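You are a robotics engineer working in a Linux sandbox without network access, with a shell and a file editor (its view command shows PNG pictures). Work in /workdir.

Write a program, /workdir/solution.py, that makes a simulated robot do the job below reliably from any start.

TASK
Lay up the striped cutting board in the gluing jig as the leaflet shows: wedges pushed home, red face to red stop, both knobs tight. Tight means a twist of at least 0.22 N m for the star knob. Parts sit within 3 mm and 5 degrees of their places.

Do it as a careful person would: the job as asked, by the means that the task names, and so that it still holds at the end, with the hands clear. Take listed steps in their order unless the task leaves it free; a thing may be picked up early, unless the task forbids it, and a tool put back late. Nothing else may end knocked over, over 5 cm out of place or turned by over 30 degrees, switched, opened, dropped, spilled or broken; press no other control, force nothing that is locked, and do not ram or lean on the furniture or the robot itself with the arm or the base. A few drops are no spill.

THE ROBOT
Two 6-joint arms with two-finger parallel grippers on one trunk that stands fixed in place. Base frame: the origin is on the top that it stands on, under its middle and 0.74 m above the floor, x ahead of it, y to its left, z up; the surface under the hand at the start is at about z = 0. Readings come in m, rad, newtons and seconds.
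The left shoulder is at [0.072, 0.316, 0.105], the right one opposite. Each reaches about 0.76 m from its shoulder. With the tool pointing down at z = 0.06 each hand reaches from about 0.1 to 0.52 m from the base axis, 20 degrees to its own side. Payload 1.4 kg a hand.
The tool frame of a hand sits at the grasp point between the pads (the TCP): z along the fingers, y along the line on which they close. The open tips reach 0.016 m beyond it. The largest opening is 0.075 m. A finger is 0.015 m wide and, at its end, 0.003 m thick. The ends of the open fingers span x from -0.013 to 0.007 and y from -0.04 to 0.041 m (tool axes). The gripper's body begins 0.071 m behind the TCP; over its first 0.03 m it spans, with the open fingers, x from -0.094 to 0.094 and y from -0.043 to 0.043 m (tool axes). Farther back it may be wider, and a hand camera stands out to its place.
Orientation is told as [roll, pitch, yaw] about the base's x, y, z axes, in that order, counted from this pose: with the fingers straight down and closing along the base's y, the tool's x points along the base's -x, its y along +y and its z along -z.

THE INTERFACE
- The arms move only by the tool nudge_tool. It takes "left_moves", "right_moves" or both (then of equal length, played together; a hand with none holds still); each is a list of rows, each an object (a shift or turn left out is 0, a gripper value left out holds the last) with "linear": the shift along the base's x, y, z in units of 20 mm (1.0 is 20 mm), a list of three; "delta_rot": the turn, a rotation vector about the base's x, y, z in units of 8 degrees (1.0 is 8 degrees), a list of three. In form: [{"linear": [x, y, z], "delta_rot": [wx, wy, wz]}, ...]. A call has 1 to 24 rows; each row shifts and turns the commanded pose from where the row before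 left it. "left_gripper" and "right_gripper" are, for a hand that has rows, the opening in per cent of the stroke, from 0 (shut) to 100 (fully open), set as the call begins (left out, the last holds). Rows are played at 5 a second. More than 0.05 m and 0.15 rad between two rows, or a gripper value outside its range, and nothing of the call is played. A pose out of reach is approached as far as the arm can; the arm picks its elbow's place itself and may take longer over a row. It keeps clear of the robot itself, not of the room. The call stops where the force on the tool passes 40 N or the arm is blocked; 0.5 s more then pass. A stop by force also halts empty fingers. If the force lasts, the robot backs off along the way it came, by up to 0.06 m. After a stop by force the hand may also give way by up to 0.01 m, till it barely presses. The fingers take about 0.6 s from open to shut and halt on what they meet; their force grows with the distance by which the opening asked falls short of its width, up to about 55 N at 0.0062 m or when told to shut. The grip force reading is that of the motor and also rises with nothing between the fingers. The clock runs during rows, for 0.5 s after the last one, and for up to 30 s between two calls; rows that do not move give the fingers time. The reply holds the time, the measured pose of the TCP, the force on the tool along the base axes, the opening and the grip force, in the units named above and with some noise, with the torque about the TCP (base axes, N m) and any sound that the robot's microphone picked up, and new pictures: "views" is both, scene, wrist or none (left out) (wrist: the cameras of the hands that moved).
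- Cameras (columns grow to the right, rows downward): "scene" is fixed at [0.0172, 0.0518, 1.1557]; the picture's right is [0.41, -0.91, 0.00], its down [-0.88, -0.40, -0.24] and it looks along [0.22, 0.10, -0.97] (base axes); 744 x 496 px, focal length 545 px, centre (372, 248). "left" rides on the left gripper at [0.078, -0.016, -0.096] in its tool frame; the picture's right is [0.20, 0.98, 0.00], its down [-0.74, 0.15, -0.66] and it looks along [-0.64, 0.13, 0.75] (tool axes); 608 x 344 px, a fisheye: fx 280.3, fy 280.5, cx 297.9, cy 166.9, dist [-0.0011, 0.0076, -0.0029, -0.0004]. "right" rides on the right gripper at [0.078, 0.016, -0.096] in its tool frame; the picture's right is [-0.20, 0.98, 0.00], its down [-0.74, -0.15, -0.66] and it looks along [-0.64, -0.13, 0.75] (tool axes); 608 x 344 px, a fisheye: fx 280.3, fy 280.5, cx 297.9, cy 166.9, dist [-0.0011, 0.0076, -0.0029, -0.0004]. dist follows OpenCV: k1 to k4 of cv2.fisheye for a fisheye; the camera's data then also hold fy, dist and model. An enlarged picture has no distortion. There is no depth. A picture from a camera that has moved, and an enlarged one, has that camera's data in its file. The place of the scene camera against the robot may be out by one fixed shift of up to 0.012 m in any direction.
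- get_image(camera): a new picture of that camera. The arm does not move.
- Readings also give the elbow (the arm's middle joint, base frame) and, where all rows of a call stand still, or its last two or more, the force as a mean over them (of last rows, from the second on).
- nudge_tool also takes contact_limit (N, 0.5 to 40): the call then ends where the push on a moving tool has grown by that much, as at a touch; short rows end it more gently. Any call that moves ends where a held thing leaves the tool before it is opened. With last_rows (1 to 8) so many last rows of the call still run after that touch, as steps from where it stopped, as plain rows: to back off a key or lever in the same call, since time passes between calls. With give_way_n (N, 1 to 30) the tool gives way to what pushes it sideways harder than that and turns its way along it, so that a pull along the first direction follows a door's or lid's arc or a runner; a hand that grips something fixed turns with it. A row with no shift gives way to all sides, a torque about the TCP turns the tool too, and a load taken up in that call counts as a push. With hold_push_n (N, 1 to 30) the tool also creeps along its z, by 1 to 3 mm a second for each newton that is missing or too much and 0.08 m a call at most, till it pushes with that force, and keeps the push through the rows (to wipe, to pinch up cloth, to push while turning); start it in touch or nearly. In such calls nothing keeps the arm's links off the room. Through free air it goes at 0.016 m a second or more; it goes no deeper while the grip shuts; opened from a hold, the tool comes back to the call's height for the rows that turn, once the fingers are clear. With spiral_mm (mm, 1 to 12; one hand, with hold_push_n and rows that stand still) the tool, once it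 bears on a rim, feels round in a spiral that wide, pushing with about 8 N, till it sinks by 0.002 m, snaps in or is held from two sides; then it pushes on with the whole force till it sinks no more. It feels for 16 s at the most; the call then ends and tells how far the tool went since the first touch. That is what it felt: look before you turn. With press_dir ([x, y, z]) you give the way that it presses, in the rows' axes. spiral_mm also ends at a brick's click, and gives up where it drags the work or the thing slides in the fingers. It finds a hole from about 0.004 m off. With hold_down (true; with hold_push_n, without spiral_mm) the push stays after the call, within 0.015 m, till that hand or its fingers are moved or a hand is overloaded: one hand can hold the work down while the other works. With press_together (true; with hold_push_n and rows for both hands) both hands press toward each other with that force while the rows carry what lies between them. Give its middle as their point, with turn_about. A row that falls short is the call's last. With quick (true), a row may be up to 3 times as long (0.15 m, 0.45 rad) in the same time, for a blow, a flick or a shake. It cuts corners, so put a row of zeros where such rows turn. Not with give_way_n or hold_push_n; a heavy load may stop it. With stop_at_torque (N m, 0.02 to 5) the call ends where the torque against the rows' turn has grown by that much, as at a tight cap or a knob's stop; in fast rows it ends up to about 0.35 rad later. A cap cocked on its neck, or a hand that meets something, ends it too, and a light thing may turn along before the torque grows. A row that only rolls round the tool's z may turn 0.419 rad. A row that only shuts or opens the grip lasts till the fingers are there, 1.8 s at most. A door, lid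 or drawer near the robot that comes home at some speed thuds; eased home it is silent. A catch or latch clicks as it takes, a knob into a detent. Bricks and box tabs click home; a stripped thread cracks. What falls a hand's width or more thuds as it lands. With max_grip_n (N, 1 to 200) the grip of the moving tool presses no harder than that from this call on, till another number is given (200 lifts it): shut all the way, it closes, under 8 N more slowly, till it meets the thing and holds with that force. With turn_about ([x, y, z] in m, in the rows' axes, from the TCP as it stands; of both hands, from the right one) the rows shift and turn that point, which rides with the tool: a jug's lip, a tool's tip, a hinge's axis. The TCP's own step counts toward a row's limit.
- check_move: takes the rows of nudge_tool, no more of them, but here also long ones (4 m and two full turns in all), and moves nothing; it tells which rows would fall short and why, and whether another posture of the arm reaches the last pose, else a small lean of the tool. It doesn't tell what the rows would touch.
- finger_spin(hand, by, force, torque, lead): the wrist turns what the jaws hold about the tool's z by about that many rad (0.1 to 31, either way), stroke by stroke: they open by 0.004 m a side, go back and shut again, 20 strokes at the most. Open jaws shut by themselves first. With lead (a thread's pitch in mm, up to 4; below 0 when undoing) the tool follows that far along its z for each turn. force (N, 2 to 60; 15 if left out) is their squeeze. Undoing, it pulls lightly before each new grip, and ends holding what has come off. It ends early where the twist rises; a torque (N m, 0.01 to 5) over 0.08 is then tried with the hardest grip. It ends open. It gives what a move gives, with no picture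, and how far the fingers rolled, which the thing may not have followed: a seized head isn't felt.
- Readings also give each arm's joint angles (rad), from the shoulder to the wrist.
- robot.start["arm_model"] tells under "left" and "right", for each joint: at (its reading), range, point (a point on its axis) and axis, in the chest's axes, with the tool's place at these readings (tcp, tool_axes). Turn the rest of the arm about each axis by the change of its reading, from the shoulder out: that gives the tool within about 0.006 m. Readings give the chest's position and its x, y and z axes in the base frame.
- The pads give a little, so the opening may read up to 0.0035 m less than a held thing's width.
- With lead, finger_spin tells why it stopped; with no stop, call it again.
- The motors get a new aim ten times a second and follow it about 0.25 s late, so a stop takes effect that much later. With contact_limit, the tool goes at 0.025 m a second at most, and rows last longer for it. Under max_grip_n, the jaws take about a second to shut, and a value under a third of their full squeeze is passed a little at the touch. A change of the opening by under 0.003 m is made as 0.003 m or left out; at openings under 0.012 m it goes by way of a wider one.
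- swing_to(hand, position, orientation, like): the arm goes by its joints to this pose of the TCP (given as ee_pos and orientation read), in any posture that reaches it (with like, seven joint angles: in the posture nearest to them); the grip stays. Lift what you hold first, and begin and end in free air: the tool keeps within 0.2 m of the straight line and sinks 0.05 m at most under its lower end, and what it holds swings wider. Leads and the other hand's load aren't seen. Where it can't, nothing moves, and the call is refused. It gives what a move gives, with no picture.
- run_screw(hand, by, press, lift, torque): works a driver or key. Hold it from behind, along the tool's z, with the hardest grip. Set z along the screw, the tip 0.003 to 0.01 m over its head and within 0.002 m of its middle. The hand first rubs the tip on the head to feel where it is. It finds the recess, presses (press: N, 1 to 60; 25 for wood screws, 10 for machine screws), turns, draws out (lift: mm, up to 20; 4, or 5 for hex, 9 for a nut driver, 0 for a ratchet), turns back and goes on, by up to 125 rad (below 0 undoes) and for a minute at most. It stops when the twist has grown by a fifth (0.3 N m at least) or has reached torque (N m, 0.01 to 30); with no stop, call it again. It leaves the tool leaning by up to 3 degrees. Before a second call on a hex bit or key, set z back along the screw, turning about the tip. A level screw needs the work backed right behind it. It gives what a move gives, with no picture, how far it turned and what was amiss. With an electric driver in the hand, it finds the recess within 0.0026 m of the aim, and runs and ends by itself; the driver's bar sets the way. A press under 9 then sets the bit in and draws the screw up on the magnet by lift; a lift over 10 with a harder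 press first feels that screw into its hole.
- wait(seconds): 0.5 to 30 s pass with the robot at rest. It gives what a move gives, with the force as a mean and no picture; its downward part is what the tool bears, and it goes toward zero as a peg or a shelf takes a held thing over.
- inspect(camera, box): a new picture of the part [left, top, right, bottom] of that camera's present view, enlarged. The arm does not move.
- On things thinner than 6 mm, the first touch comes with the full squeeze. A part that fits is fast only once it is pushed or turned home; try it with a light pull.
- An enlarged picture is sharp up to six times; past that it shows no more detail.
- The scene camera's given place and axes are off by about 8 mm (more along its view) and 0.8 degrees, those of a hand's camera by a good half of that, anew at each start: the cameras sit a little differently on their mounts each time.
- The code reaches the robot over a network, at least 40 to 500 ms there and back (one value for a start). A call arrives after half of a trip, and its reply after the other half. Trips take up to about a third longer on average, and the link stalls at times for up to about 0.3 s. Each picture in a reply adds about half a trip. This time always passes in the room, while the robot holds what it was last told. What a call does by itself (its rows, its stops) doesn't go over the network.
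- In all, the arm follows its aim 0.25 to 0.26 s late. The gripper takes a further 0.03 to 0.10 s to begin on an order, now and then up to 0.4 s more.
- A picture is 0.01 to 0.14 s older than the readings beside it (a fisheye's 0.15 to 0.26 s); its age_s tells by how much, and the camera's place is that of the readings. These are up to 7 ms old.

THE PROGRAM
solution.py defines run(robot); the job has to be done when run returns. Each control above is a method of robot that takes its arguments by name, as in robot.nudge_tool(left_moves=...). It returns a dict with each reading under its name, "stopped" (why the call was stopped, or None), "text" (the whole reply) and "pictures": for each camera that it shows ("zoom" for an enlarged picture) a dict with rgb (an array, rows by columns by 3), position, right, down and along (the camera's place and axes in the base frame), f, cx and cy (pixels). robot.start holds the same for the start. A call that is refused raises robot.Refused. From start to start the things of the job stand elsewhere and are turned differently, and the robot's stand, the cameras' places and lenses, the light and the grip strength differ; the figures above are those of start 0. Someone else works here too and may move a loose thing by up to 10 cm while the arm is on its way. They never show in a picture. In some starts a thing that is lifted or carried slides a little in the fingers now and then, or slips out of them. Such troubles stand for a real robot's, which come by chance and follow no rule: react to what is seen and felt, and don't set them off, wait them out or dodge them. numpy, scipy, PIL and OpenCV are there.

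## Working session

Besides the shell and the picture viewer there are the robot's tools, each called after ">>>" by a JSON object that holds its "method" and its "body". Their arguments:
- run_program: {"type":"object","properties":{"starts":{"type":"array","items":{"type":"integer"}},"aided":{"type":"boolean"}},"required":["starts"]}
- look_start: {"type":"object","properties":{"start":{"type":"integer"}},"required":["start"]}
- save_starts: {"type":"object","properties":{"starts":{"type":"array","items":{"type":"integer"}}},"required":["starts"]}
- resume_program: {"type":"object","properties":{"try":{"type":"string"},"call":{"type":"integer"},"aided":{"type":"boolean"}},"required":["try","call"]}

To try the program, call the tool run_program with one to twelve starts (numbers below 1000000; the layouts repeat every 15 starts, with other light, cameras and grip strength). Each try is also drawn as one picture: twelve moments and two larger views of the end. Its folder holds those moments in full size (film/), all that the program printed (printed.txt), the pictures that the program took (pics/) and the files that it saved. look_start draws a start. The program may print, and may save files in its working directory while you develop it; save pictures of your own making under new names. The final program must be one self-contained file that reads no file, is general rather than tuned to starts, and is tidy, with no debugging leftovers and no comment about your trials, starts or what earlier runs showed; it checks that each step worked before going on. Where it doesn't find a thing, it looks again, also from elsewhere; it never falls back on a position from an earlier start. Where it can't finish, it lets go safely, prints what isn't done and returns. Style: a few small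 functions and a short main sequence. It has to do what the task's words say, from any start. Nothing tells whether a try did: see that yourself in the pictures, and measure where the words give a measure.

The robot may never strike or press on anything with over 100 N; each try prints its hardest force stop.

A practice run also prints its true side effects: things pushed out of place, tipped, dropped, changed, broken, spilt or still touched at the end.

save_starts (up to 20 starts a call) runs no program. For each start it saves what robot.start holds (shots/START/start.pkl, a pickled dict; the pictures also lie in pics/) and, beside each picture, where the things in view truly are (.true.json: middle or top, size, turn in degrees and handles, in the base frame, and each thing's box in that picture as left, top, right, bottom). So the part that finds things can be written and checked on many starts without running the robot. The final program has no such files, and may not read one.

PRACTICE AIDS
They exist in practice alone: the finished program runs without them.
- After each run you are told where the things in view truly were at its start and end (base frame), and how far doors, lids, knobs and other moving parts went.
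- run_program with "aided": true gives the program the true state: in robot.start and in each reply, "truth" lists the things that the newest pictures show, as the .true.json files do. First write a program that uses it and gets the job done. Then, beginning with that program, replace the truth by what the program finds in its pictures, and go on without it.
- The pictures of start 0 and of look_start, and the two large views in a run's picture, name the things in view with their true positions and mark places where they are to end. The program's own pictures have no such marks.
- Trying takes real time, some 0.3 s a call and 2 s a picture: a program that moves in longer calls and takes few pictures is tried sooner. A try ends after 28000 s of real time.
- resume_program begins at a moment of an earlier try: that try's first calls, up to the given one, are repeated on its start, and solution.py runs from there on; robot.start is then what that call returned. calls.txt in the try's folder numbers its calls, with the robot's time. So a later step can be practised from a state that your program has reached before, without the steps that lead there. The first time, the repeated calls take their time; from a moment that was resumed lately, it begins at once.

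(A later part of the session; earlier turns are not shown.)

```bash
cd /workdir && cat src/c1*.py
```

```text
"""Lay up the striped cutting board in its gluing jig.

Lengths are in mm, angles in rad, and a pose is a 4 x 4 matrix.  The hand cameras find every thing by its
colours and edges.  One Kalman filter holds both where the things are and how far each arm's readings are
off, so every picture also makes the arms more exact.
"""
import collections
import functools
import itertools

import cv2
import numpy as np
from scipy.linalg import block_diag
from scipy.spatial import ConvexHull
from scipy.spatial.transform import Rotation

inv, norm, DEG = np.linalg.inv, np.linalg.norm, np.pi / 180
RANDOM = np.random.default_rng(0)


class Trouble(Exception):
    """A step did not work."""


# ---------------------------------------------------------------- geometry

def pose(x=0, y=0, z=0, rx=0, ry=0, rz=0):
    T = np.eye(4)
    T[:3, :3], T[:3, 3] = cv2.Rodrigues(np.array([rx, ry, rz], float))[0], (x, y, z)
    return T


def twist(T):
    """The six numbers that pose() turns into T."""
    return np.concatenate([T[:3, 3], cv2.Rodrigues(T[:3, :3])[0][:, 0]])


def apply(T, points):
    return points @ T[:3, :3].T + T[:3, 3]


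def between(A, B, share):
    T = A @ pose(0, 0, 0, *share * twist(inv(A) @ B)[3:])
    T[:3, 3] += share * (B - A)[:3, 3]
    return T


def apart(A, B):
    """The distance and the angle between two poses."""
    step = twist(inv(A) @ B)
    return np.array([norm(step[:3]), norm(step[3:])])


def unit(v):
    return v / np.maximum(norm(v, axis=-1, keepdims=True), 1e-9)


def box(xs, ys, zs):
    return list(itertools.product(xs, ys, zs))


def drum(x, y, radius, zs, sides=16):
    return [(x + radius * np.cos(a), y + radius * np.sin(a), z) for a in np.arange(sides) * 2 * np.pi / sides for z in zs]


class Shape:
    """A union of convex solids, each given as (colour, corners); later solids paint over earlier ones."""

    def __init__(self, *solids):
        self.hulls = [ConvexHull(np.array(corners, float)) for _, corners in solids]
        self.colours = np.array([colour for colour, _ in solids])
        faces = [np.unique(hull.equations.round(6), axis=0) for hull in self.hulls]
        self.planes, self.firsts = np.concatenate(faces), np.cumsum([0] + [len(f) for f in faces[:-1]])
        self.corners = np.concatenate([hull.points for hull in self.hulls])
        self.low, self.high = self.corners.min(0), self.corners.max(0)
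        self.middle, self.size = (self.low + self.high) / 2, norm(self.high - self.low)
        self.long = self.high[0] > 5 * self.high[1]

    def distances(self, points):
        """How far each point lies at least outside each solid."""
        return np.maximum.reduceat(points @ self.planes[:, :3].T + self.planes[:, 3], self.firsts, axis=1)

    def hides(self, eye, points, margin=.3):
        slope = (points - eye) @ self.planes[:, :3].T
        t = -(self.planes[:, :3] @ eye + self.planes[:, 3] + margin) / np.where(abs(slope) < 1e-9, 1e-9, slope)
        enter = np.maximum.reduceat(np.where(slope < 0, t, 0), self.firsts, axis=1)
        leave = np.minimum.reduceat(np.where(slope >= 0, t, 1), self.firsts, axis=1)
        return (enter.clip(0) < leave.clip(None, 1)).any(1)

    def edges(self):
        """Points along the edges: place, direction, both faces' normals, solid, edge number, count on that edge."""
        rows = []
        for solid, hull in enumerate(self.hulls):
            for i, k in itertools.product(range(len(hull.simplices)), range(3)):
                j = hull.neighbors[i, k]
                n1, n2 = hull.equations[[i, j], :3]
                if j > i and n1 @ n2 < .9999:
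                    a, b = hull.points[np.delete(hull.simplices[i], k)]
                    steps, number = int(norm(b - a) / 1.5) + 1, len(rows)
                    rows += [(a + (b - a) * (s + .5) / steps, unit(b - a), n1, n2, solid, number, s - steps // 2)
                             for s in range(steps)]
        columns = [np.array(column) for column in zip(*rows)]
        depth, solid = self.distances(columns[0]), columns[4]
        twin = (self.colours == self.colours[solid, None]) & (np.arange(len(self.hulls)) != solid[:, None])
        keep = ~(depth < np.where(twin, .05, -.05)).any(1) & (self.colours[solid] != 'unseen')
        return [column[keep] for column in columns]

    def skin(self):
        """Points strewn over the bare surface: place, normal, colour."""
        rows = []
        for solid, hull in enumerate(self.hulls):
            a, b, c = hull.points[hull.simplices].transpose(1, 0, 2)
            area = norm(np.cross(b - a, c - a), axis=1)
            face = RANDOM.choice(len(area), int(np.clip(hull.area / 60, 100, 2000)), p=area / area.sum())
            places = (RANDOM.dirichlet([1, 1, 1], len(face))[..., None] * hull.points[hull.simplices[face]]).sum(1)
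            depth = self.distances(places)
            keep = (depth[:, :solid] > -.01).all(1) & (depth[:, solid + 1:] > .01).all(1)
            rows += [(p, n, self.colours[solid]) for p, n in zip(places[keep], hull.equations[face[keep], :3])]
        return [np.array(column) for column in zip(*rows)]

    def feelers(self):
        """Points that stand for the whole shape in a test for room."""
        if self.size > 1000:
            return self.corners
        return np.concatenate([self.corners, self.edges[0][self.edges[6] % 8 == 0], self.skin[0][::8]])


def clearance(movers, obstacles, least=25):
    """The least distance between two lists of (shape, pose), counted up to least."""
    for (a, A), (b, B) in itertools.product(movers, obstacles):
        if norm(apply(A, a.middle) - apply(B, b.middle)) < (a.size + b.size) / 2 + least:
            for one, other, T in ((a, b, inv(B) @ A), (b, a, inv(A) @ B)):
                points = apply(T, one.feelers)
                near = points[((points > other.low - least) & (points < other.high + least)).all(1)]
                least = min(least, other.distances(near).min()) if len(near) else least
    return least


# ---------------------------------------------------------------- the things
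# A part's frame lies under its middle, and the fingers close along its y.  The jig's frame lies on the bench
# under the middle of the fence's inner face, with x toward the fence.

STRIPS = {'cherry': 28, 'maple': 18, 'walnut': 30, 'padauk': 14}
LAY_UP = ['cherry', 'maple', 'walnut', 'padauk', 'maple', 'cherry']
PLATE, STRIP_TOP, CAUL_TOP, STUD_TOP = 17.4, 47.4, 72.4, 97.6
RAIL_Y, STOP_Y, STUD_X = 120.6, 77.7, (14.4, -190.2)
HOLE_X = 101.5

SHAPES = {wood: Shape((wood, box((-120, 120), (-w / 2, w / 2), (0, 30)))) for wood, w in STRIPS.items()}
SHAPES['caul'] = Shape(('oak', box((-119.5, 119.5), (-16.15, 16.15), (0, 25))),
                       *[('hole', drum(x, 0, 5.2, (-.1, 25.1))) for x in (-HOLE_X, HOLE_X)])
SHAPES['wedge'] = Shape(('beech', box((-10.5, 19), (-15, 15), (0,)) + box((-19, 19), (-15, 15), (65,))),
                        ('red', box((-10.6, -10), (-14.9, 14.9), (0,)) + box((-19.1, -12), (-14.9, 14.9), (65.1,))))
LOBE = np.array([(0, 0, 13.6), (0, 0, 24)] + [(r * s * np.cos(a * DEG), side * r * s * np.sin(a * DEG), z) for side in (1, -1)
                                              for a, r in ((4, 19.1), (11, 18.3), (30, 16.2)) for s, z in ((1, 13.6), (1, 22), (.85, 24))])
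SHAPES['knob'] = Shape(('black', drum(0, 0, 9.7, (0, 13.7))), *[('black', apply(pose(rz=k * np.pi / 3), LOBE)) for k in range(6)],
                       ('brass', drum(0, 0, 6.6, (-.1, 24.1))), ('bore', drum(0, 0, 3.8, (-.2, 24.2))))
SHAPES['jig'] = Shape(
    ('white', box((-210, 30.5), (-140, 140), (0, PLATE))), ('pine', box((0, 30.5), (-140, 140), (PLATE, 44.6))),
    ('pine', box((-205.4, -175), (-15.2, 15.2), (PLATE, 45))),
    *[('pine', box((-126.7, 0), (s * RAIL_Y, s * 139.5), (PLATE, 26.8))) for s in (1, -1)],
    *[('red', box((-207.5, -165.6), (y - 21.9, y + 21.9), (PLATE,)) + box((-207.5, -170.3), (y - 21.9, y + 21.9), (53.5,)))
      for y in (STOP_Y, -STOP_Y)],
    *[('steel', drum(x, 0, 3.9, (44.6, STUD_TOP - 1), 12) + drum(x, 0, 3, (STUD_TOP,), 12)) for x in STUD_X])
SHAPES['leaflet'] = Shape(('white', box((-96, -94), (-210, 210), (0,)) + box((46, 48), (-210, 210), (266,))),
                          ('unseen', box((-93, 96), (-200, 200), (0,)) + box((39,), (-200, 200), (245,))))
SHAPES['tub'] = Shape(('white', drum(0, 0, 52, (0, 84))), ('orange', drum(0, 0, 59, (84, 93))),
                      ('white', drum(0, 0, 43, (92, 93.1))))
BENCH = Shape(('grey', box((-1500, 1500), (-1500, 1500), (-300, 0))))
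WALL = Shape(('white', box((280, 400), (-1500, 1500), (0, 900))))
MAST = Shape(('black', drum(0, 0, 47, (0, 95))), ('black', drum(0, 0, 25, (95,)) + drum(-130, 0, 60, (600,))))

FINGER = [(13.7, 7, -5.25, -.45, 2), (-14.4, 8.15, -30.4, .57, 6.3), (-50, 9.2, -59.9, 2.5, 20.6), (-56.5, 6.15, -75.4, 2.9, 24.2)]
TIP = 15


@functools.cache
def fingers(gap):
    """Both fingers in the tool's frame; a row of FINGER is a section: z, front x, back x, inner y, outer y."""
    cuts = [[box(row[1:3], (s * (gap / 2 + row[3]), s * (gap / 2 + row[4])), row[:1]) for row in FINGER] for s in (1, -1)]
    return Shape(*[('black', a + b) for side in cuts for a, b in zip(side, side[1:])])


@functools.cache
def palm(gap):
    return Shape(*[('black', box((-92, 7), (s * (gap / 2 + 2), s * (gap / 2 + 25)), (-70, -56))) for s in (1, -1)],
                 ('black', box((-92, 7), (-46, 46), (-84, -62))), ('black', drum(-44, 0, 28, (-200, -80), 8)))


@functools.cache
def camera_mount(sign):
    return Shape(('black', box((74, 102), (-18 * sign - 14, -18 * sign + 14), (-122, -94)) + box((-20,), (-15, 15), (-170, -130))))


def hand(gap, sign):
    return [fingers(round(gap)), palm(round(gap)), camera_mount(sign)]


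LIMBS = [Shape(('white', corners)) for corners in (
    drum(0, 0, 45, (-105, 30), 8), drum(0, 0, 42, (-30, 295), 8),
    box((-30, 275), (-38, 38), (25, 95)) + box((-30, 30), (-38, 38), (-30,)), box((-35, 35), (-40, 40), (-105, 30)))]
```

```bash
cd /workdir && cat src/c2*.py
```

```text
# ---------------------------------------------------------------- what is known

class Filter:
    """An iterated Kalman filter whose state grows as unknowns are added."""

    def __init__(self):
        self.x, self.P = np.zeros(0), np.zeros((0, 0))

    def add(self, spread):
        self.x, self.P = np.r_[self.x, np.zeros(len(spread))], block_diag(self.P, np.diag(np.square(spread)))
        return np.arange(len(self.x) - len(spread), len(self.x))

    def renew(self, index, spread, keep=0.):
        """Forget what is known of these unknowns, but for the share to keep."""
        self.x[index] *= keep
        self.P[index] *= keep
        self.P[:, index] *= keep
        self.P[index, index] += (1 - keep ** 2) * np.square(spread)

    def slope(self, function, index):
        value = function()
        H = np.zeros((len(value), len(self.x)))
        for i in index:
            self.x[i] += 1e-3
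            H[:, i] = (function() - value) / 1e-3
            self.x[i] -= 1e-3
        return value, H

    def update(self, misfit, index):
        """Take in that misfit() is zero, give or take one; tells how surprising that is."""
        before = self.x.copy()
        for _ in range(2):
            value, H = self.slope(misfit, index)
            news, weight = value + H @ (before - self.x), inv(H @ self.P @ H.T + np.eye(len(value)))
            gain = self.P @ H.T @ weight
            self.x = before - gain @ news
        self.P = self.P - gain @ H @ self.P
        self.P = (self.P + self.P.T) / 2
        return np.sqrt(news @ weight @ news)


def lying(T, shift, turn):
    """The spread, along its own axes, of a pose on a level surface."""
    up = abs(T[2, :3]) > .7
    return np.r_[np.where(up, .3, shift), np.where(up, turn, .003)]


class Thing:
    """Something whose pose is estimated: in the room, or in the frame of the tool that holds it."""

    def __init__(self, filter_, kind, shape=None):
        self.filter, self.kind, self.shape = filter_, kind, shape or SHAPES[kind]
        self.index, self.guess, self.holder = filter_.add(np.zeros(6)), None, None

    def put(self, T, spread, holder=None):
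        self.guess, self.holder = T, holder
        self.filter.renew(self.index, spread)

    @property
    def local(self):
        return self.guess @ pose(*self.filter.x[self.index])

    @property
    def T(self):
        return self.holder.tool() @ self.local if self.holder else self.local

    @property
    def middle(self):
        return apply(self.T, self.shape.middle)


# ---------------------------------------------------------------- the arms' build

LINKS = [(2, (0, 0, 0)), (1, (20, 0, 0)), (1, (0, 0, 264)), (1, (245, 0, 60)), (0, (0, 0, -74)), (2, (0, 0, 0))]
DOWN = pose(ry=np.pi)
FLANGE = pose(-44, 0, -166.3) @ DOWN
LOWEST = np.array([-2.58, -1.53, -.96, -3.106, -1.535, -2.059])
HIGHEST = np.array([2.58, 2.05, 1.483, -.035, 1.535, 2.059])
SAG = np.array([0, .01, .02, .13, .13, 0])


def chain(base, q):
    """The frames of the six joints and of the tool."""
    frames = [base]
    for (axis, offset), angle in zip(LINKS, q):
        frames.append(frames[-1] @ pose(*offset, *np.eye(3)[axis] * angle))
    return frames[1:] + [frames[-1] @ FLANGE]


def joints(base, T):
    """The joint angles that put the tool at T, or None."""
    W = inv(base) @ T @ inv(FLANGE)
    heading = np.arctan2(W[1, 3], W[0, 3])
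    W = pose(rz=-heading) @ W
    pitch, roll, yaw = np.arctan2(W[0, 2], W[2, 2]), -np.arcsin(W[1, 2].clip(-1, 1)), np.arctan2(W[1, 0], W[1, 1])
    r, z = W[0, 3] - 20 + 74 * np.sin(pitch), W[2, 3] + 74 * np.cos(pitch)
    upper, fore = 264, np.hypot(245, 60)
    cosine = (r * r + z * z - upper ** 2 - fore ** 2) / (2 * upper * fore)
    if abs(cosine) > 1:
        return None
    bend = np.arccos(cosine)
    shoulder = np.arctan2(r, z) - np.arctan2(fore * np.sin(bend), upper + fore * cosine)
    elbow = bend - np.arctan2(245, 60)
    return np.array([heading, shoulder, elbow, pitch - shoulder - elbow, roll, yaw])


class Linkage:
    """An arm's geometry, with the estimated errors of its joint readings, its base and its camera's mount."""
    SLACK = np.full(6, .0025)

    def __init__(self, filter_, side):
        self.filter, self.side, self.sign = filter_, side, 1 if side == 'left' else -1
        self.base, self.q, self.slack_at = pose(60, 300 * self.sign, 105), None, np.zeros(6)
        along, right = unit(np.array([-.6431, .1332 * self.sign, .7541])), unit(np.array([.2028 * self.sign, .9792, 0]))
        self.mount = pose(78.2, -16.2 * self.sign, -96)
        self.mount[:3, :3] = np.c_[right, np.cross(along, right), along]
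        self.offset, self.slack = filter_.add([.01, .015, .045, .045, .03, .04]), filter_.add(self.SLACK)
        self.sag, self.foot = filter_.add([0, .02, .04, .05, .07, 0]), filter_.add([12, 8, 6, .008, .018, .005])
        self.seat = filter_.add([7, 7, 7, .006, .006, .006])
        self.index = np.r_[self.offset, self.slack, self.sag, self.foot, self.seat]

    def loosen(self, q):
        """The errors that no model covers hold only near the posture in which they were seen."""
        self.filter.renew(self.slack, self.SLACK, np.exp(-norm(q - self.slack_at) / .6))
        self.slack_at = q

    def error(self, q):
        """What has to be added to the joint readings q."""
        x, frames = self.filter.x, np.array(chain(self.base, q))
        axes = np.array([frame[:3, axis] for frame, (axis, _) in zip(frames, LINKS)])
        lever = (apply(frames[-1], np.array([-40, 0, -100])) - frames[:-1, :3, 3]) / 1000
        return x[self.offset] + x[self.slack] + (SAG + x[self.sag]) * (axes[:, 1] * lever[:, 0] - axes[:, 0] * lever[:, 1])

    def frames(self, q=None):
        q = self.q if q is None else q
        return chain(self.base @ pose(*self.filter.x[self.foot]), q + self.error(q))

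    def tool(self, q=None):
        return self.frames(q)[-1]

    def lens(self):
        """The camera's pose in the tool's frame."""
        return self.mount @ pose(*self.filter.x[self.seat])

    def solve(self, T, margin=.03):
        """The joint readings at which the tool is truly at T, or None if that is not within the limits."""
        true = joints(self.base @ pose(*self.filter.x[self.foot]), T)
        if true is None or (true < LOWEST - .15).any() or (true > HIGHEST + .15).any():
            return None
        q = true - self.error(true - self.filter.x[self.offset])
        return q if (q > LOWEST + margin).all() and (q < HIGHEST - margin).all() else None


# ---------------------------------------------------------------- seeing

# log(red / green), log(green / blue) and the range of log(green), each counted from the bench top's
COLOURS = {'cherry': (.49, .47, -.9, 0), 'maple': (.09, .21, -.3, .65), 'walnut': (.22, .19, -1.4, -.25),
           'padauk': (.86, .15, -1.5, -.4), 'oak': (.24, .41, -.8, .25), 'beech': (.3, .4, -.8, .35),
           'pine': (.16, .24, -.2, .5), 'red': (.98, .11, -1.3, -.3), 'white': (.03, .05, .35, .8),
           'black': (.03, .04, -2.5, -.45), 'brass': (.22, .62, -1, .3), 'orange': (.56, .76, -.5, .2),
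           'hole': (.35, .6, -2.5, -.45)}


class Picture:
    """A hand camera's picture, with the arm's readings at that moment."""

    def __init__(self, arm, data):
        self.arm, self.q, self.gap = arm, arm.q, round(arm.gap, 1)
        self.rgb = cv2.GaussianBlur(data['rgb'].astype(np.float32), (0, 0), .7)
        self.focal, self.centre = (float(data['f']), float(data['fy'])), (float(data['cx']), float(data['cy']))
        self.bend = [float(k) for k in data['dist']]
        self.likeness = functools.cache(self.likeness)
        self.mask_hand(())

    def camera(self):
        return self.arm.tool(self.q) @ self.arm.lens()

    def view(self, thing):
        """The thing's pose as the camera sees it."""
        return inv(self.arm.lens()) @ thing.local if thing.holder is self.arm else inv(self.camera()) @ thing.T

    def project(self, points):
        x, y, z = np.moveaxis(points, -1, 0)
        r = np.sqrt(x * x + y * y) + 1e-9
        angle = np.minimum(np.arctan2(r, z), 1.6)
        (k1, k2, k3, k4), a = self.bend, angle * angle
        scale = angle * (1 + a * (k1 + a * (k2 + a * (k3 + a * k4)))) / r
        return np.stack([x * scale * self.focal[0] + self.centre[0], y * scale * self.focal[1] + self.centre[1]], -1)

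    def mask_hand(self, shapes):
        self.clear = np.zeros(self.rgb.shape[:2], np.uint8)
        cv2.circle(self.clear, np.int32(self.centre), int(self.focal[0] * 1.09), 1, -1)
        for hull in (hull for shape in shapes for hull in shape.hulls):
            ends = apply(inv(self.arm.lens()), hull.points[hull.simplices[:, :2]])
            pixels = self.project(np.linspace(ends[:, 0], ends[:, 1], 5).reshape(-1, 3))
            cv2.fillConvexPoly(self.clear, cv2.convexHull(pixels.round().astype(np.int32)), 0)
        self.clear = cv2.erode(self.clear, np.ones((7, 7)), borderValue=0)

    def at(self, image, pixels):
        u, v = np.moveaxis(pixels + .5, -1, 0).astype(int)
        return image[v.clip(0, image.shape[0] - 1), u.clip(0, image.shape[1] - 1)]

    def tints(self):
        red, green, blue = cv2.split(np.log(self.rgb + 4))
        tints = np.dstack([red - green, green - blue, green])
        grey = tints[(self.clear > 0) & (abs(tints[..., :2]) < .12).all(2) & (green > 4.4)]
        bench = grey[grey[:, 2] <= np.percentile(grey[:, 2], 55)] if len(grey) else [(0, 0, 4.85)]
        return tints - np.median(bench, axis=0) - (0, 0, .06)

    def likeness(self, colour):
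        """How much each pixel looks like this colour, from 0 to 1."""
        a, b, darkest, lightest = COLOURS[colour]
        off = ((self.tints[..., 0] - a) / (.05 + .2 * a)) ** 2 + ((self.tints[..., 1] - b) / (.06 + .17 * b)) ** 2
        off += ((self.tints[..., 2] - self.tints[..., 2].clip(darkest, lightest)) / .12) ** 2
        return np.where(self.clear, 1 / (1 + off * off), .4).astype(np.float32)

    def paint_scores(self, shape, poses, count):
        """For each pose: how well the faces have their colours, and the pixels just outside do not."""
        views = (inv(self.camera()) @ poses).astype(np.float32)
        eyes = -np.einsum('kji,kj->ki', views[:, :3, :3], views[:, :3, 3])
        facing = lambda points, normals: eyes @ normals.T - (points * normals).sum(1)
        pixels = lambda points: self.project(points.astype(np.float32) @ views[:, :3, :3].transpose(0, 2, 1) + views[:, None, :3, 3])
        score, (spots, normals, colours), (rim, _, n1, n2, solid, _, _) = 1, shape.skin, shape.edges
        names = [name for name in dict.fromkeys(shape.colours) if name in COLOURS]
        for name in names:
            i = RANDOM.choice(np.flatnonzero((colours == name) & (normals @ poses[0, 2, :3] > -.5)), count)
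            j = RANDOM.choice(np.flatnonzero(shape.colours[solid] == name), count)
            inner = facing(spots[i], normals[i]).clip(0)
            outer = (facing(rim[j], n1[j]) > 0) != (facing(rim[j], n2[j]) > 0)
            own = (self.at(self.likeness(name), pixels(spots[i])) * inner).sum(1) / (inner.sum(1) + 1e-6)
            beside = pixels(rim[j] + (3 + np.ptp(rim) / 100) * (n1[j] + n2[j]))
            spill = (self.at(self.likeness(name), beside) * (.4 + .6 * self.at(self.clear, beside)) * outer).sum(1) / (outer.sum(1) + 1)
            score = score * ((own - spill).clip(0) + .02) ** ((2 if name == names[0] else 1) / (len(names) + 1))
        return score

    def search(self, shape, rest, places, count, heading=None):
        """The likeliest poses, with their scores, of a shape that rests like this near one of these places."""
        size, middle = shape.size, apply(rest, shape.middle)
        rest, top = pose(*-middle[:2]) @ rest, min(1.4 * middle[2], 20 if size > 300 else 90)
        pixels = self.project(apply(inv(self.camera()), np.c_[places, np.full(len(places), top)]))
        likely = cv2.dilate(self.likeness(shape.colours[0]), np.ones((5, 5)))
        places = places[(self.at(likely, pixels) > .45) | ((self.at(self.clear, pixels) == 0) & (size > 300))]
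        turns = np.arange(0, 2 * np.pi, np.clip(25 / size, .12, .5)) if heading is None else heading + np.arange(-.2, .21, .1)
        trials = np.array([(*place, turn) for place in places for turn in turns]).reshape(-1, 3)

        def poses(rows):
            T = np.tile(np.eye(4), (len(rows), 1, 1))
            T[:, :3, :3], T[:, :2, 3] = Rotation.from_rotvec(rows[:, 2:] * (0, 0, 1)).as_matrix(), rows[:, :2]
            return T @ rest

        def best(rows, samples, number):
            scores = self.paint_scores(shape, poses(rows), samples)
            order = np.argsort(-scores)[:number]
            return rows[order], scores[order]

        found = []
        trials = best(best(RANDOM.permutation(trials)[:80000], 10, 2000)[0], 60, 400)[0] if len(trials) else trials
        while len(trials) and len(found) < count:
            rows = trials[:1]
            for spread in (9, 6, 3, 1.5):
                rows = rows[RANDOM.integers(len(rows), size=100)] + RANDOM.normal(size=(100, 3)) * spread * (1, 1, 2 / size)
                rows, scores = best(rows, 150, 6)
            found.append((scores[0], poses(rows.mean(0)[None])[0]))
            centres = np.c_[trials[1:, :2], np.full(len(trials) - 1, top)]
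            trials = trials[1:][shape.distances(apply(inv(found[-1][1]), centres)).min(1) > 12]
        return sorted(found, key=lambda item: -item[0])

    def shows(self, points, view, blockers):
        """Which of these points of a thing lie in the picture with nothing before them."""
        shown = self.at(self.clear, self.project(apply(view, points))) > 0
        for shape, its_view, margin in blockers:
            shown[shown] = ~shape.hides(inv(its_view)[:3, 3], apply(inv(its_view) @ view, points[shown]), margin)
        return shown

    def outline(self, shape, view, blockers):
        """The edge points that should show: their places, directions and weights, and which lie on a rim."""
        places, along, n1, n2, _, number, count = shape.edges
        eye = inv(view)[:3, 3]
        rays, scale = unit(eye - places), self.focal[0] / norm(eye - places, axis=1)
        first, second = [(rays * n).sum(1) * scale > .09 for n in (n1, n2)]
        i = np.flatnonzero(((first != second) | (first & ((n1 * n2).sum(1) < .7))) & (count % np.ceil(2.5 / scale) == 0))
        i = i[self.shows(places[i], view, [(shape, view, .3), *blockers])]
        return places[i], along[i], 1 / np.sqrt(1 + np.bincount(number[i])[number[i]] / 4), (first != second)[i]

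    def profiles(self, places, along, view, reach):
        """How strong an edge is across each point, and how a small move of the thing shifts that point."""
        pixels = self.project(apply(view, places))
        tangent = unit(self.project(apply(view, places + along * .01)) - pixels)
        normal = tangent @ [[0, 1], [-1, 0]]
        moves = [pose(*row) for row in np.eye(6) * 1e-4]
        slope = np.array([((self.project(apply(view @ M, places)) - pixels) * normal).sum(1) for M in moves]).T / 1e-4
        line = pixels[:, None] + np.arange(-reach - .5, reach + .6, .5)[:, None] * normal[:, None]
        colour = sum(cv2.remap(self.rgb, (line + s * tangent[:, None]).astype(np.float32), None, cv2.INTER_LINEAR)
                     for s in (-1.5, 0, 1.5)) / 3
        change = norm(colour[:, 2:] - colour[:, :-2], axis=2) / (colour.mean((1, 2))[:, None] + 40)
        return change * self.at(self.clear, line[:, 1:-1]), slope

    def coarse_fit(self, places, along, view, spread):
        """The move of the thing, within its spread, that lays the most of its outline on edges."""
        slope = self.profiles(places, along, view, 1)[1]
        reach = int(np.clip(3 * np.sqrt(((slope @ spread) * slope).sum(1)).max(), 4, 50))
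        change = self.profiles(places, along, view, reach)[0]
        change, root = change / (change + .08), np.linalg.cholesky(spread + 1e-10 * np.eye(6))
        trials = RANDOM.normal(size=(1000, 6))
        for blur in np.geomspace(reach / 3, 1, 7):
            smooth = cv2.GaussianBlur(change, (0, 1), blur) - cv2.GaussianBlur(change, (0, 1), 3 * blur + 3)
            columns = (2 * (trials @ (slope @ root).T + reach) + .5).astype(int).clip(0, 4 * reach)
            scores = smooth[np.arange(len(places)), columns].mean(1) - .001 * (trials ** 2).sum(1)
            best = trials[np.argsort(-scores)[:40]]
            trials = RANDOM.multivariate_normal(best.mean(0), 1.5 * np.cov(best.T) + 1e-4 * np.eye(6), 1000)
            trials[:40] = best
        return root @ best[0]

    def slide(self, shape, view, spread, blockers):
        """The shift of a long part along its length that puts its ends where its edges and its colour end."""
        spine = np.array(box(np.arange(-270, 270), (0,), shape.high[2:]))
        pixels, lengths = self.project(apply(view, spine)), spine[:, 0]
        shown, chroma = self.shows(spine, view, blockers), self.at(self.tints, pixels)[:, :2]
        own = np.median(chroma[shown & (abs(lengths) < 90)], axis=0) if (shown & (abs(lengths) < 90)).any() else 0
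        alike = (1 / (1 + (norm(chroma - own, axis=1) / .11) ** 4) - .5) * shown * norm(np.gradient(pixels, axis=0), axis=1)

        def score(shift):
            places, along, _, rim = self.outline(shape, view @ pose(shift), blockers)
            change = self.profiles(places, along, view @ pose(shift), 1)[0].max(1) if len(places) else np.zeros(0)
            edges = ((change / (change + .05) - .5) * np.where(rim, 1, .4)).sum()
            return edges + .4 * alike[abs(lengths - shift) < shape.high[0]].sum() - (shift / spread) ** 2 / 2
        rough = max(np.arange(-1, 1, 6 / min(3 * spread, 150)) * min(3 * spread, 150), key=score)
        return max(rough + np.arange(-12, 12, 1.2), key=score)

    def fit(self, shape, expected, spread, blockers):
        """Fit the outline: the view found, equations for a further move, and the share of the rim that shows."""
        view, rows, lengthwise = expected, None, spread[0, 0] ** .5 * shape.long
        narrow = np.diag([3 / max(lengthwise, 3), 1, 1, 1, 1, 1])
        for turn, reach in enumerate((None, 3, 2, 3, 2, 2)):
            if turn == 3 and lengthwise > 3:
                view = view @ pose(self.slide(shape, view, lengthwise, blockers))
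            places, along, weight, rim = self.outline(shape, view, blockers)
            if rim.sum() < 8:
                return view, rows, None
            if reach is None:
                view = view @ pose(*self.coarse_fit(places, along, view, narrow @ spread @ narrow))
                continue
            change, slope = self.profiles(places, along, view, reach)
            left, middle, right = change[:, :-2], change[:, 1:-1], change[:, 2:]
            offsets = np.arange(-reach + .5, reach, .5)
            peaks = middle * (middle >= left) * (middle > right)
            pick = np.arange(len(places)), (peaks * np.exp(-(offsets / reach) ** 2)).argmax(1)
            shift = offsets[pick[1]] + (left - right)[pick] / np.minimum((left - 2 * middle + right)[pick], -1e-6) / 4
            weight, step = weight * (peaks[pick] > .03) / .5, np.zeros(6)
            prior = inv(spread + 1e-10 * np.eye(6))
            for _ in range(4):
                robust = weight / np.sqrt(1 + ((shift - slope @ step) / (reach * .3)) ** 2) ** 1.5
                rows = np.c_[slope, shift] * robust[:, None]
                step = np.linalg.solve(rows[:, :6].T @ rows[:, :6] + prior,
                                       rows[:, :6].T @ rows[:, 6] - prior @ twist(inv(expected) @ view))
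            view = view @ pose(*step)
            rows[:, 6] -= rows[:, :6] @ step
        return view, np.linalg.qr(rows, mode='r')[:6], ((abs(shift - slope @ step) < 1) & (weight > 0))[rim].mean()

    def measure(self, thing, others=(), least=.55):
        """Learn from a thing's edges where it and the camera are; False if it isn't there, None if it is hidden."""
        self.arm.loosen(self.q)
        filter_, index, expected = thing.filter, np.r_[self.arm.index, thing.index], self.view(thing)
        H = filter_.slope(lambda: twist(inv(expected) @ self.view(thing)), index)[1]
        blockers = [(other.shape, self.view(other), -.5) for other in others if other is not thing]
        view, rows, self.share = self.fit(thing.shape, expected, H @ filter_.P @ H.T, blockers)
        if self.share is None or self.share < least:
            return None if self.share is None else False
        filter_.update(lambda: rows[:, :6] @ twist(inv(view) @ self.view(thing)) - rows[:, 6], index)
        return True
```

```bash
cd /workdir && cat src/c3.py src/c4.py
```

```text
# ---------------------------------------------------------------- the room

WANTED = {'jig': 1, 'walnut': 1, 'caul': 1, 'leaflet': 1, 'padauk': 1, 'maple': 2, 'cherry': 2, 'tub': 1, 'wedge': 2, 'knob': 2}
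SYMMETRY = {'jig': 1, 'leaflet': 1, 'wedge': 1, 'knob': 6, 'tub': 16}


def likenesses(kind, T):
    """All the poses in which a thing looks just as it does at T."""
    count = SYMMETRY.get(kind, 2)
    return [T @ pose(rz=2 * np.pi * k / count) for k in range(count)]


class Room:
    """The things on the bench, as far as they have been seen."""

    def __init__(self, robot):
        self.filter, self.things, self.fitted = Filter(), [], []
        self.wall, self.mast = Thing(self.filter, 'wall', WALL), Thing(self.filter, 'mast', MAST)
        self.mast.put(pose(), np.zeros(6))
        self.left, self.right = self.arms = [Arm(robot, self, side) for side in ('left', 'right')]

    def all(self, kind):
        return [thing for thing in self.things if thing.kind == kind]

    @property
    def jig(self):
        return self.all('jig')[0]

    def missing(self):
        return [kind for kind, count in WANTED.items() if len(self.all(kind)) < count and kind != 'tub']

    def fixtures(self):
        if not self.all('jig'):
            return [self.mast]
        self.wall.put(self.jig.T, np.zeros(6))
        return [self.mast, self.wall]

    def bare(self, picture, points, but=None):
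        """Which of these points are neither in nor behind a known thing."""
        eye, free = picture.camera()[:3, 3], np.ones(len(points), bool)
        for thing in self.things + self.fixtures():
            if thing is not but:
                T = inv(thing.T)
                free[free] = ~thing.shape.hides(apply(T, eye), apply(T, points[free]), -3)
        return free

    def sightings(self, picture, thing, centre, radius):
        """Where around a place the colours speak for the thing: (score, picture, pose as the camera sees it)."""
        steps = np.arange(-radius, radius + 1, 20 if thing.kind in ('jig', 'leaflet') else 9)
        places = np.array(box(steps, steps, (20,)))
        places = places[norm(places[:, :2], axis=1) <= radius] + (*centre[:2], 0)
        heading = twist(self.jig.T)[5] if thing.kind == 'leaflet' else None
        found = picture.search(thing.shape, pose(), places[self.bare(picture, places, thing), :2], 2, heading)
        return [(score, picture, inv(picture.camera()) @ T) for score, T in found
                if self.bare(picture, apply(T, np.array([[0, 0, 20]])), thing)[0]]

    def seek(self, pictures, thing, centre, radius, least, afresh=True):
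        """Look for a thing by its colours, and believe the best sighting whose edges agree."""
        sightings = [found for picture in pictures for found in self.sightings(picture, thing, centre, radius)]
        for score, picture, view in sorted(sightings, key=lambda found: -found[0]):
            self.note('seek' if afresh else 'again', picture, thing, score, picture.camera() @ view)
            if score < least:
                break
            picture.arm.loosen(picture.q)
            saved = self.filter.x.copy(), self.filter.P.copy(), thing.guess, thing.holder
            if afresh:
                thing.put(picture.camera() @ view, lying(picture.camera() @ view, 100, 1))
            view = min(likenesses(thing.kind, view), key=lambda U: norm(twist(inv(U) @ picture.view(thing))[3:]))
            size = thing.shape.size
            misfit = lambda: twist(inv(view) @ picture.view(thing))[[0, 1, 5]] / (50 if thing.shape.long else 3 + size / 70, 3 + size / 100, .03 + 8 / size)
            surprise = self.filter.update(misfit, np.r_[picture.arm.index, thing.index])
            if surprise < 5 and picture.measure(thing, self.things):
                return True
            self.note('fail', picture, thing, surprise, picture.camera() @ view)
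            self.filter.x, self.filter.P, thing.guess, thing.holder = saved
        return False

    def follow(self, picture, thing):
        """Measure a known thing again, by way of its colours if the camera's place is still in doubt."""
        expected = picture.view(thing)
        H = self.filter.slope(lambda: twist(inv(expected) @ picture.view(thing))[:2], np.r_[picture.arm.index, thing.index])[1]
        doubt = np.sqrt(np.trace(H @ self.filter.P @ H.T))
        if doubt > 12:
            return self.seek([picture], thing, thing.middle, 3 * doubt, .65 if thing.kind in STRIPS else .5, afresh=False)
        return picture.measure(thing, self.things)

    def discover(self, pictures, kinds):
        """Find what is still wanted of these kinds."""
        for kind in kinds:
            while len(self.all(kind)) < WANTED[kind] and (kind == 'jig' or self.all('jig')):
                thing = Thing(self.filter, kind)
                centre = (300, 0) if kind == 'jig' else apply(self.jig.T, np.array([180 if kind == 'leaflet' else -90, 0, 0]))
                if not self.seek(pictures, thing, centre, 70 if kind == 'leaflet' else 650, .25):
                    break
                self.things.append(thing)
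                for picture in pictures:
                    self.follow(picture, thing)
                    if kind == 'caul':
                        self.follow(picture, self.jig)

    def refresh(self, picture, but=None):
        """Measure all that is near in this picture, and follow up loose things that have been moved."""
        for thing in self.things:
            if thing is not but and thing.kind != 'leaflet' and not thing.holder and norm(picture.view(thing)[:3, 3]) < 450:
                if self.follow(picture, thing) is False and thing.kind != 'jig' and thing not in self.fitted:
                    self.seek([picture], thing, thing.middle, 120, .6)

    def note(self, *a):
        pass


# ---------------------------------------------------------------- moving

def lookout(heading, turn):
    """A high posture in which the hand's camera looks straight down."""
    return np.array([heading, -.1, -.1, -.1, .7 * turn, -1.9 * turn])


class Arm(Linkage):
    """An arm that goes to true poses, leading its joints by as much as friction holds them back."""
    LAG, STIFFNESS = np.array([.25, .6, .6, .45, .7, .6]) * DEG, np.array([80, 80, 80, 20, 10, 10]) * 1000

    def __init__(self, robot, room, side):
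        super().__init__(room.filter, side)
        self.robot, self.room, self.held = robot, room, None
        self.read(robot.start)
        self.aim = self.goal = self.q

    def read(self, reply):
        j, s = reply[f'{self.side}_joint angles'], self.sign
        self.q = np.array([-s * j[0], j[1], j[3] - np.pi / 2, j[4] - np.pi / 2, s * (j[5] - np.pi / 2), s * j[6]])
        self.gap = reply[f'{self.side}_finger_gap'] * 1000
        return reply

    def nudge(self, rows, **options):
        return self.read(self.robot.nudge_tool(**{f'{self.side}_moves': rows}, **options))

    def grip(self, gap, force=200):
        self.nudge([{}] * (5 if force > 50 else 8), max_grip_n=force, **{f'{self.side}_gripper': float(np.clip(gap / .75, 0, 100))})

    def look(self):
        picture = Picture(self, self.nudge([{}], views='wrist')['pictures'][self.side])
        picture.mask_hand(hand(self.gap, self.sign)[:2])
        return picture

    def regain(self):
        """Command the pose in which the arm is, after a call that left its command unknown."""
        reply = self.nudge([{}])
        self.read(self.robot.swing_to(hand=self.side, position=reply[f'{self.side}_ee_pos'], like=reply[f'{self.side}_joint angles'],
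                                      orientation=reply[f'{self.side}_orientation']))
        self.aim = self.goal = self.q

    def command(self, aims, step, **options):
        """Lead the command through these joint positions, in rows of at most step."""
        poses = [chain(self.base, self.aim)[-1]]
        for aim in aims:
            count = int(max(*apart(poses[-1], chain(self.base, aim)[-1]) / (step, .13), *abs(aim - self.aim) / .11)) + 1
            poses += [chain(self.base, q)[-1] for q in np.linspace(self.aim, aim, count + 1)[1:]]
            self.aim = aim
        rows = [{'linear': list((B - A)[:3, 3] / 20), 'delta_rot': list(twist(B @ inv(A))[3:] / (8 * DEG))}
                for A, B in zip(poses, poses[1:])] + [{}] * 2
        for first in range(0, len(rows), 24):
            stopped = self.nudge(rows[first:first + 24], **options)['stopped']
            if stopped:
                self.aim = self.goal = self.q
                raise Trouble(f'the {self.side} arm stopped: {stopped}')

    def droop(self, q):
        """By how much the load bends each joint."""
        if not self.held:
            return np.zeros(6)
        frames = chain(self.base, q)
        middle, weight = apply(frames[-1] @ self.held.local, self.held.shape.middle), 6.4e-6 * self.held.shape.hulls[0].volume
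        return np.array([np.cross(middle - T[:3, 3], (0, 0, weight)) @ T[:3, axis] for T, (axis, _) in zip(frames, LINKS)]) / self.STIFFNESS

    def lead(self, path, step=30, **options):
        """Bring the joints along this path."""
        aims, ahead = [], self.aim - self.goal
        for q in path:
            change, self.goal = q - self.goal, q
            short = self.droop(q) + self.LAG * np.sign(change) - ahead
            ahead = ahead + short * (1 - np.exp(-abs(change) / np.where(short * change > 0, .2 * DEG, 2 * DEG)))
            aims.append(np.clip(q + ahead, LOWEST, HIGHEST))
        self.command(aims, step, **options)

    def move(self, *poses, step=8, **options):
        """Go straight to each of these poses in turn."""
        path = []
        for A, B in zip([self.tool(self.goal), *poses], poses):
            count = int(max(apart(A, B) / (step, step / 300))) + 1
            path += [self.solve(between(A, B, (k + 1) / count), -.05) for k in range(count)]
        if any(q is None for q in path):
            raise Trouble(f'a move is out of reach for the {self.side} arm')
        self.lead(path, **options)

    def settle(self, T, shifts, turns=(1, 1, 1), at=np.eye(4)):
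        """Go to a pose in free air, and correct it until the frame at, which rides with the tool, misses its place
        by no more than these shifts (mm) and turns (degrees)."""
        tolerance = np.r_[shifts, np.multiply(turns, DEG)]
        self.move(T)
        for attempt in range(12):
            miss = twist(inv(self.tool() @ at) @ T @ at)
            better = self.solve(self.tool() @ at @ pose(*miss * (abs(miss) > tolerance / 2)) @ inv(at), -.1)
            if better is None or (abs(miss) < tolerance * max(1, attempt / 5)).all():
                break
            self.command([self.aim + (better - self.q).clip(-DEG, DEG)], 30)

    def body(self, q, gap=None):
        """The arm's limbs, then its hand, as (shape, pose)."""
        frames = self.frames(q)
        return list(zip(LIMBS, frames)) + [(shape, frames[-1]) for shape in hand(self.gap if gap is None else gap, self.sign)]

    def obstacles(self, but=()):
        return [(thing.shape, thing.T) for thing in self.room.things + self.room.fixtures() if thing not in (self.held, *but)]

    def leeway(self, q, obstacles, gap=None, load=(), least=25):
        """How far the arm, with the (shape, pose in the tool) that it carries, is from touching anything."""
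        body = self.body(q, gap)
        front = body[4:] + [(shape, body[-1][1] @ local) for shape, local in load]
        return clearance(front, body[:2], clearance(body[2:4] + front, obstacles, least))

    def route(self, goal):
        """Joint positions from here to the goal, past all that is known."""
        others = [part for arm in self.room.arms if arm is not self for part in arm.body(arm.q)]
        load = [(self.held.shape, self.held.local)] if self.held else []
        leeway = functools.partial(self.leeway, obstacles=self.obstacles() + others, load=load, least=18)
        ends = [(q, leeway(q)) for q in (self.goal, goal)]
        for attempt in range(400):
            spread, vias = min(attempt / 60, 1), []
            for share in (RANDOM.uniform(0, .4), RANDOM.uniform(.6, 1)):
                shift = spread * RANDOM.normal((0, -.2, -.05, 0, 0, 0), (.2, .2, .25, .2, .1, .5))
                shift[3] -= shift[1] + shift[2]
                vias.append(np.clip(self.goal + share * (goal - self.goal) + shift, LOWEST + .05, HIGHEST - .05))
            path = [q for a, b in zip([self.goal, *vias], [*vias, goal])
                    for q in np.linspace(a, b, int(norm((b - a) * (1.5, 1.5, 1, .7, .6, .5)) / .08) + 2)[1:]]
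            if all(leeway(q) > min(17, *[room - 1 + 40 * norm(q - end) for end, room in ends])
                   for q in RANDOM.permutation(path)):
                return [*vias, goal]
        raise Trouble(f'the {self.side} arm finds no free way')

    def travel(self, goal):
        """Go by a free way to a posture or a pose."""
        goal = goal if goal.ndim == 1 else self.solve(goal, 0)
        if goal is None:
            raise Trouble(f'a place is out of reach for the {self.side} arm')
        if norm(goal - self.goal) > .01:
            self.lead(self.route(goal), 35)

    def above(self, T, height):
        """A pose this much higher than T, leaning outward and drawn back as far as the reach demands."""
        x, y = unit((T - self.base)[:2, 3])
        for back, lean in itertools.product(np.array([0, .3, -.3, .6, -.6, 1]) * height, np.arange(0, .6, .05)):
            U = pose(*T[:3, 3] + (-x * back, -y * back, height), y * lean, -x * lean) @ pose(*-T[:3, 3]) @ T
            if self.solve(U, .04) is not None:
                return U
        return pose(z=height) @ T

    def rise(self, height):
        T = self.tool(self.goal)
        self.move(self.above(T, min(height, 35)), self.above(T, height), step=10)

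    def first_free(self, poses, obstacles, gap=None):
        """The number of the first of these poses that is within reach and leaves room."""
        for number, T in enumerate(poses):
            q = self.solve(T, .04)
            if q is not None and self.leeway(q, obstacles, gap) > 5:
                return number
        raise Trouble(f'there is no room for the {self.side} hand')

    def park(self):
        """Go to a high posture at the arm's own side."""
        postures = [lookout(self.sign * heading, self.sign) for heading in (.7, .3, 0, -.3, -.6)]
        self.travel(next((q for q in postures if self.leeway(q, self.obstacles(), least=80) > 60), postures[-1]))
```

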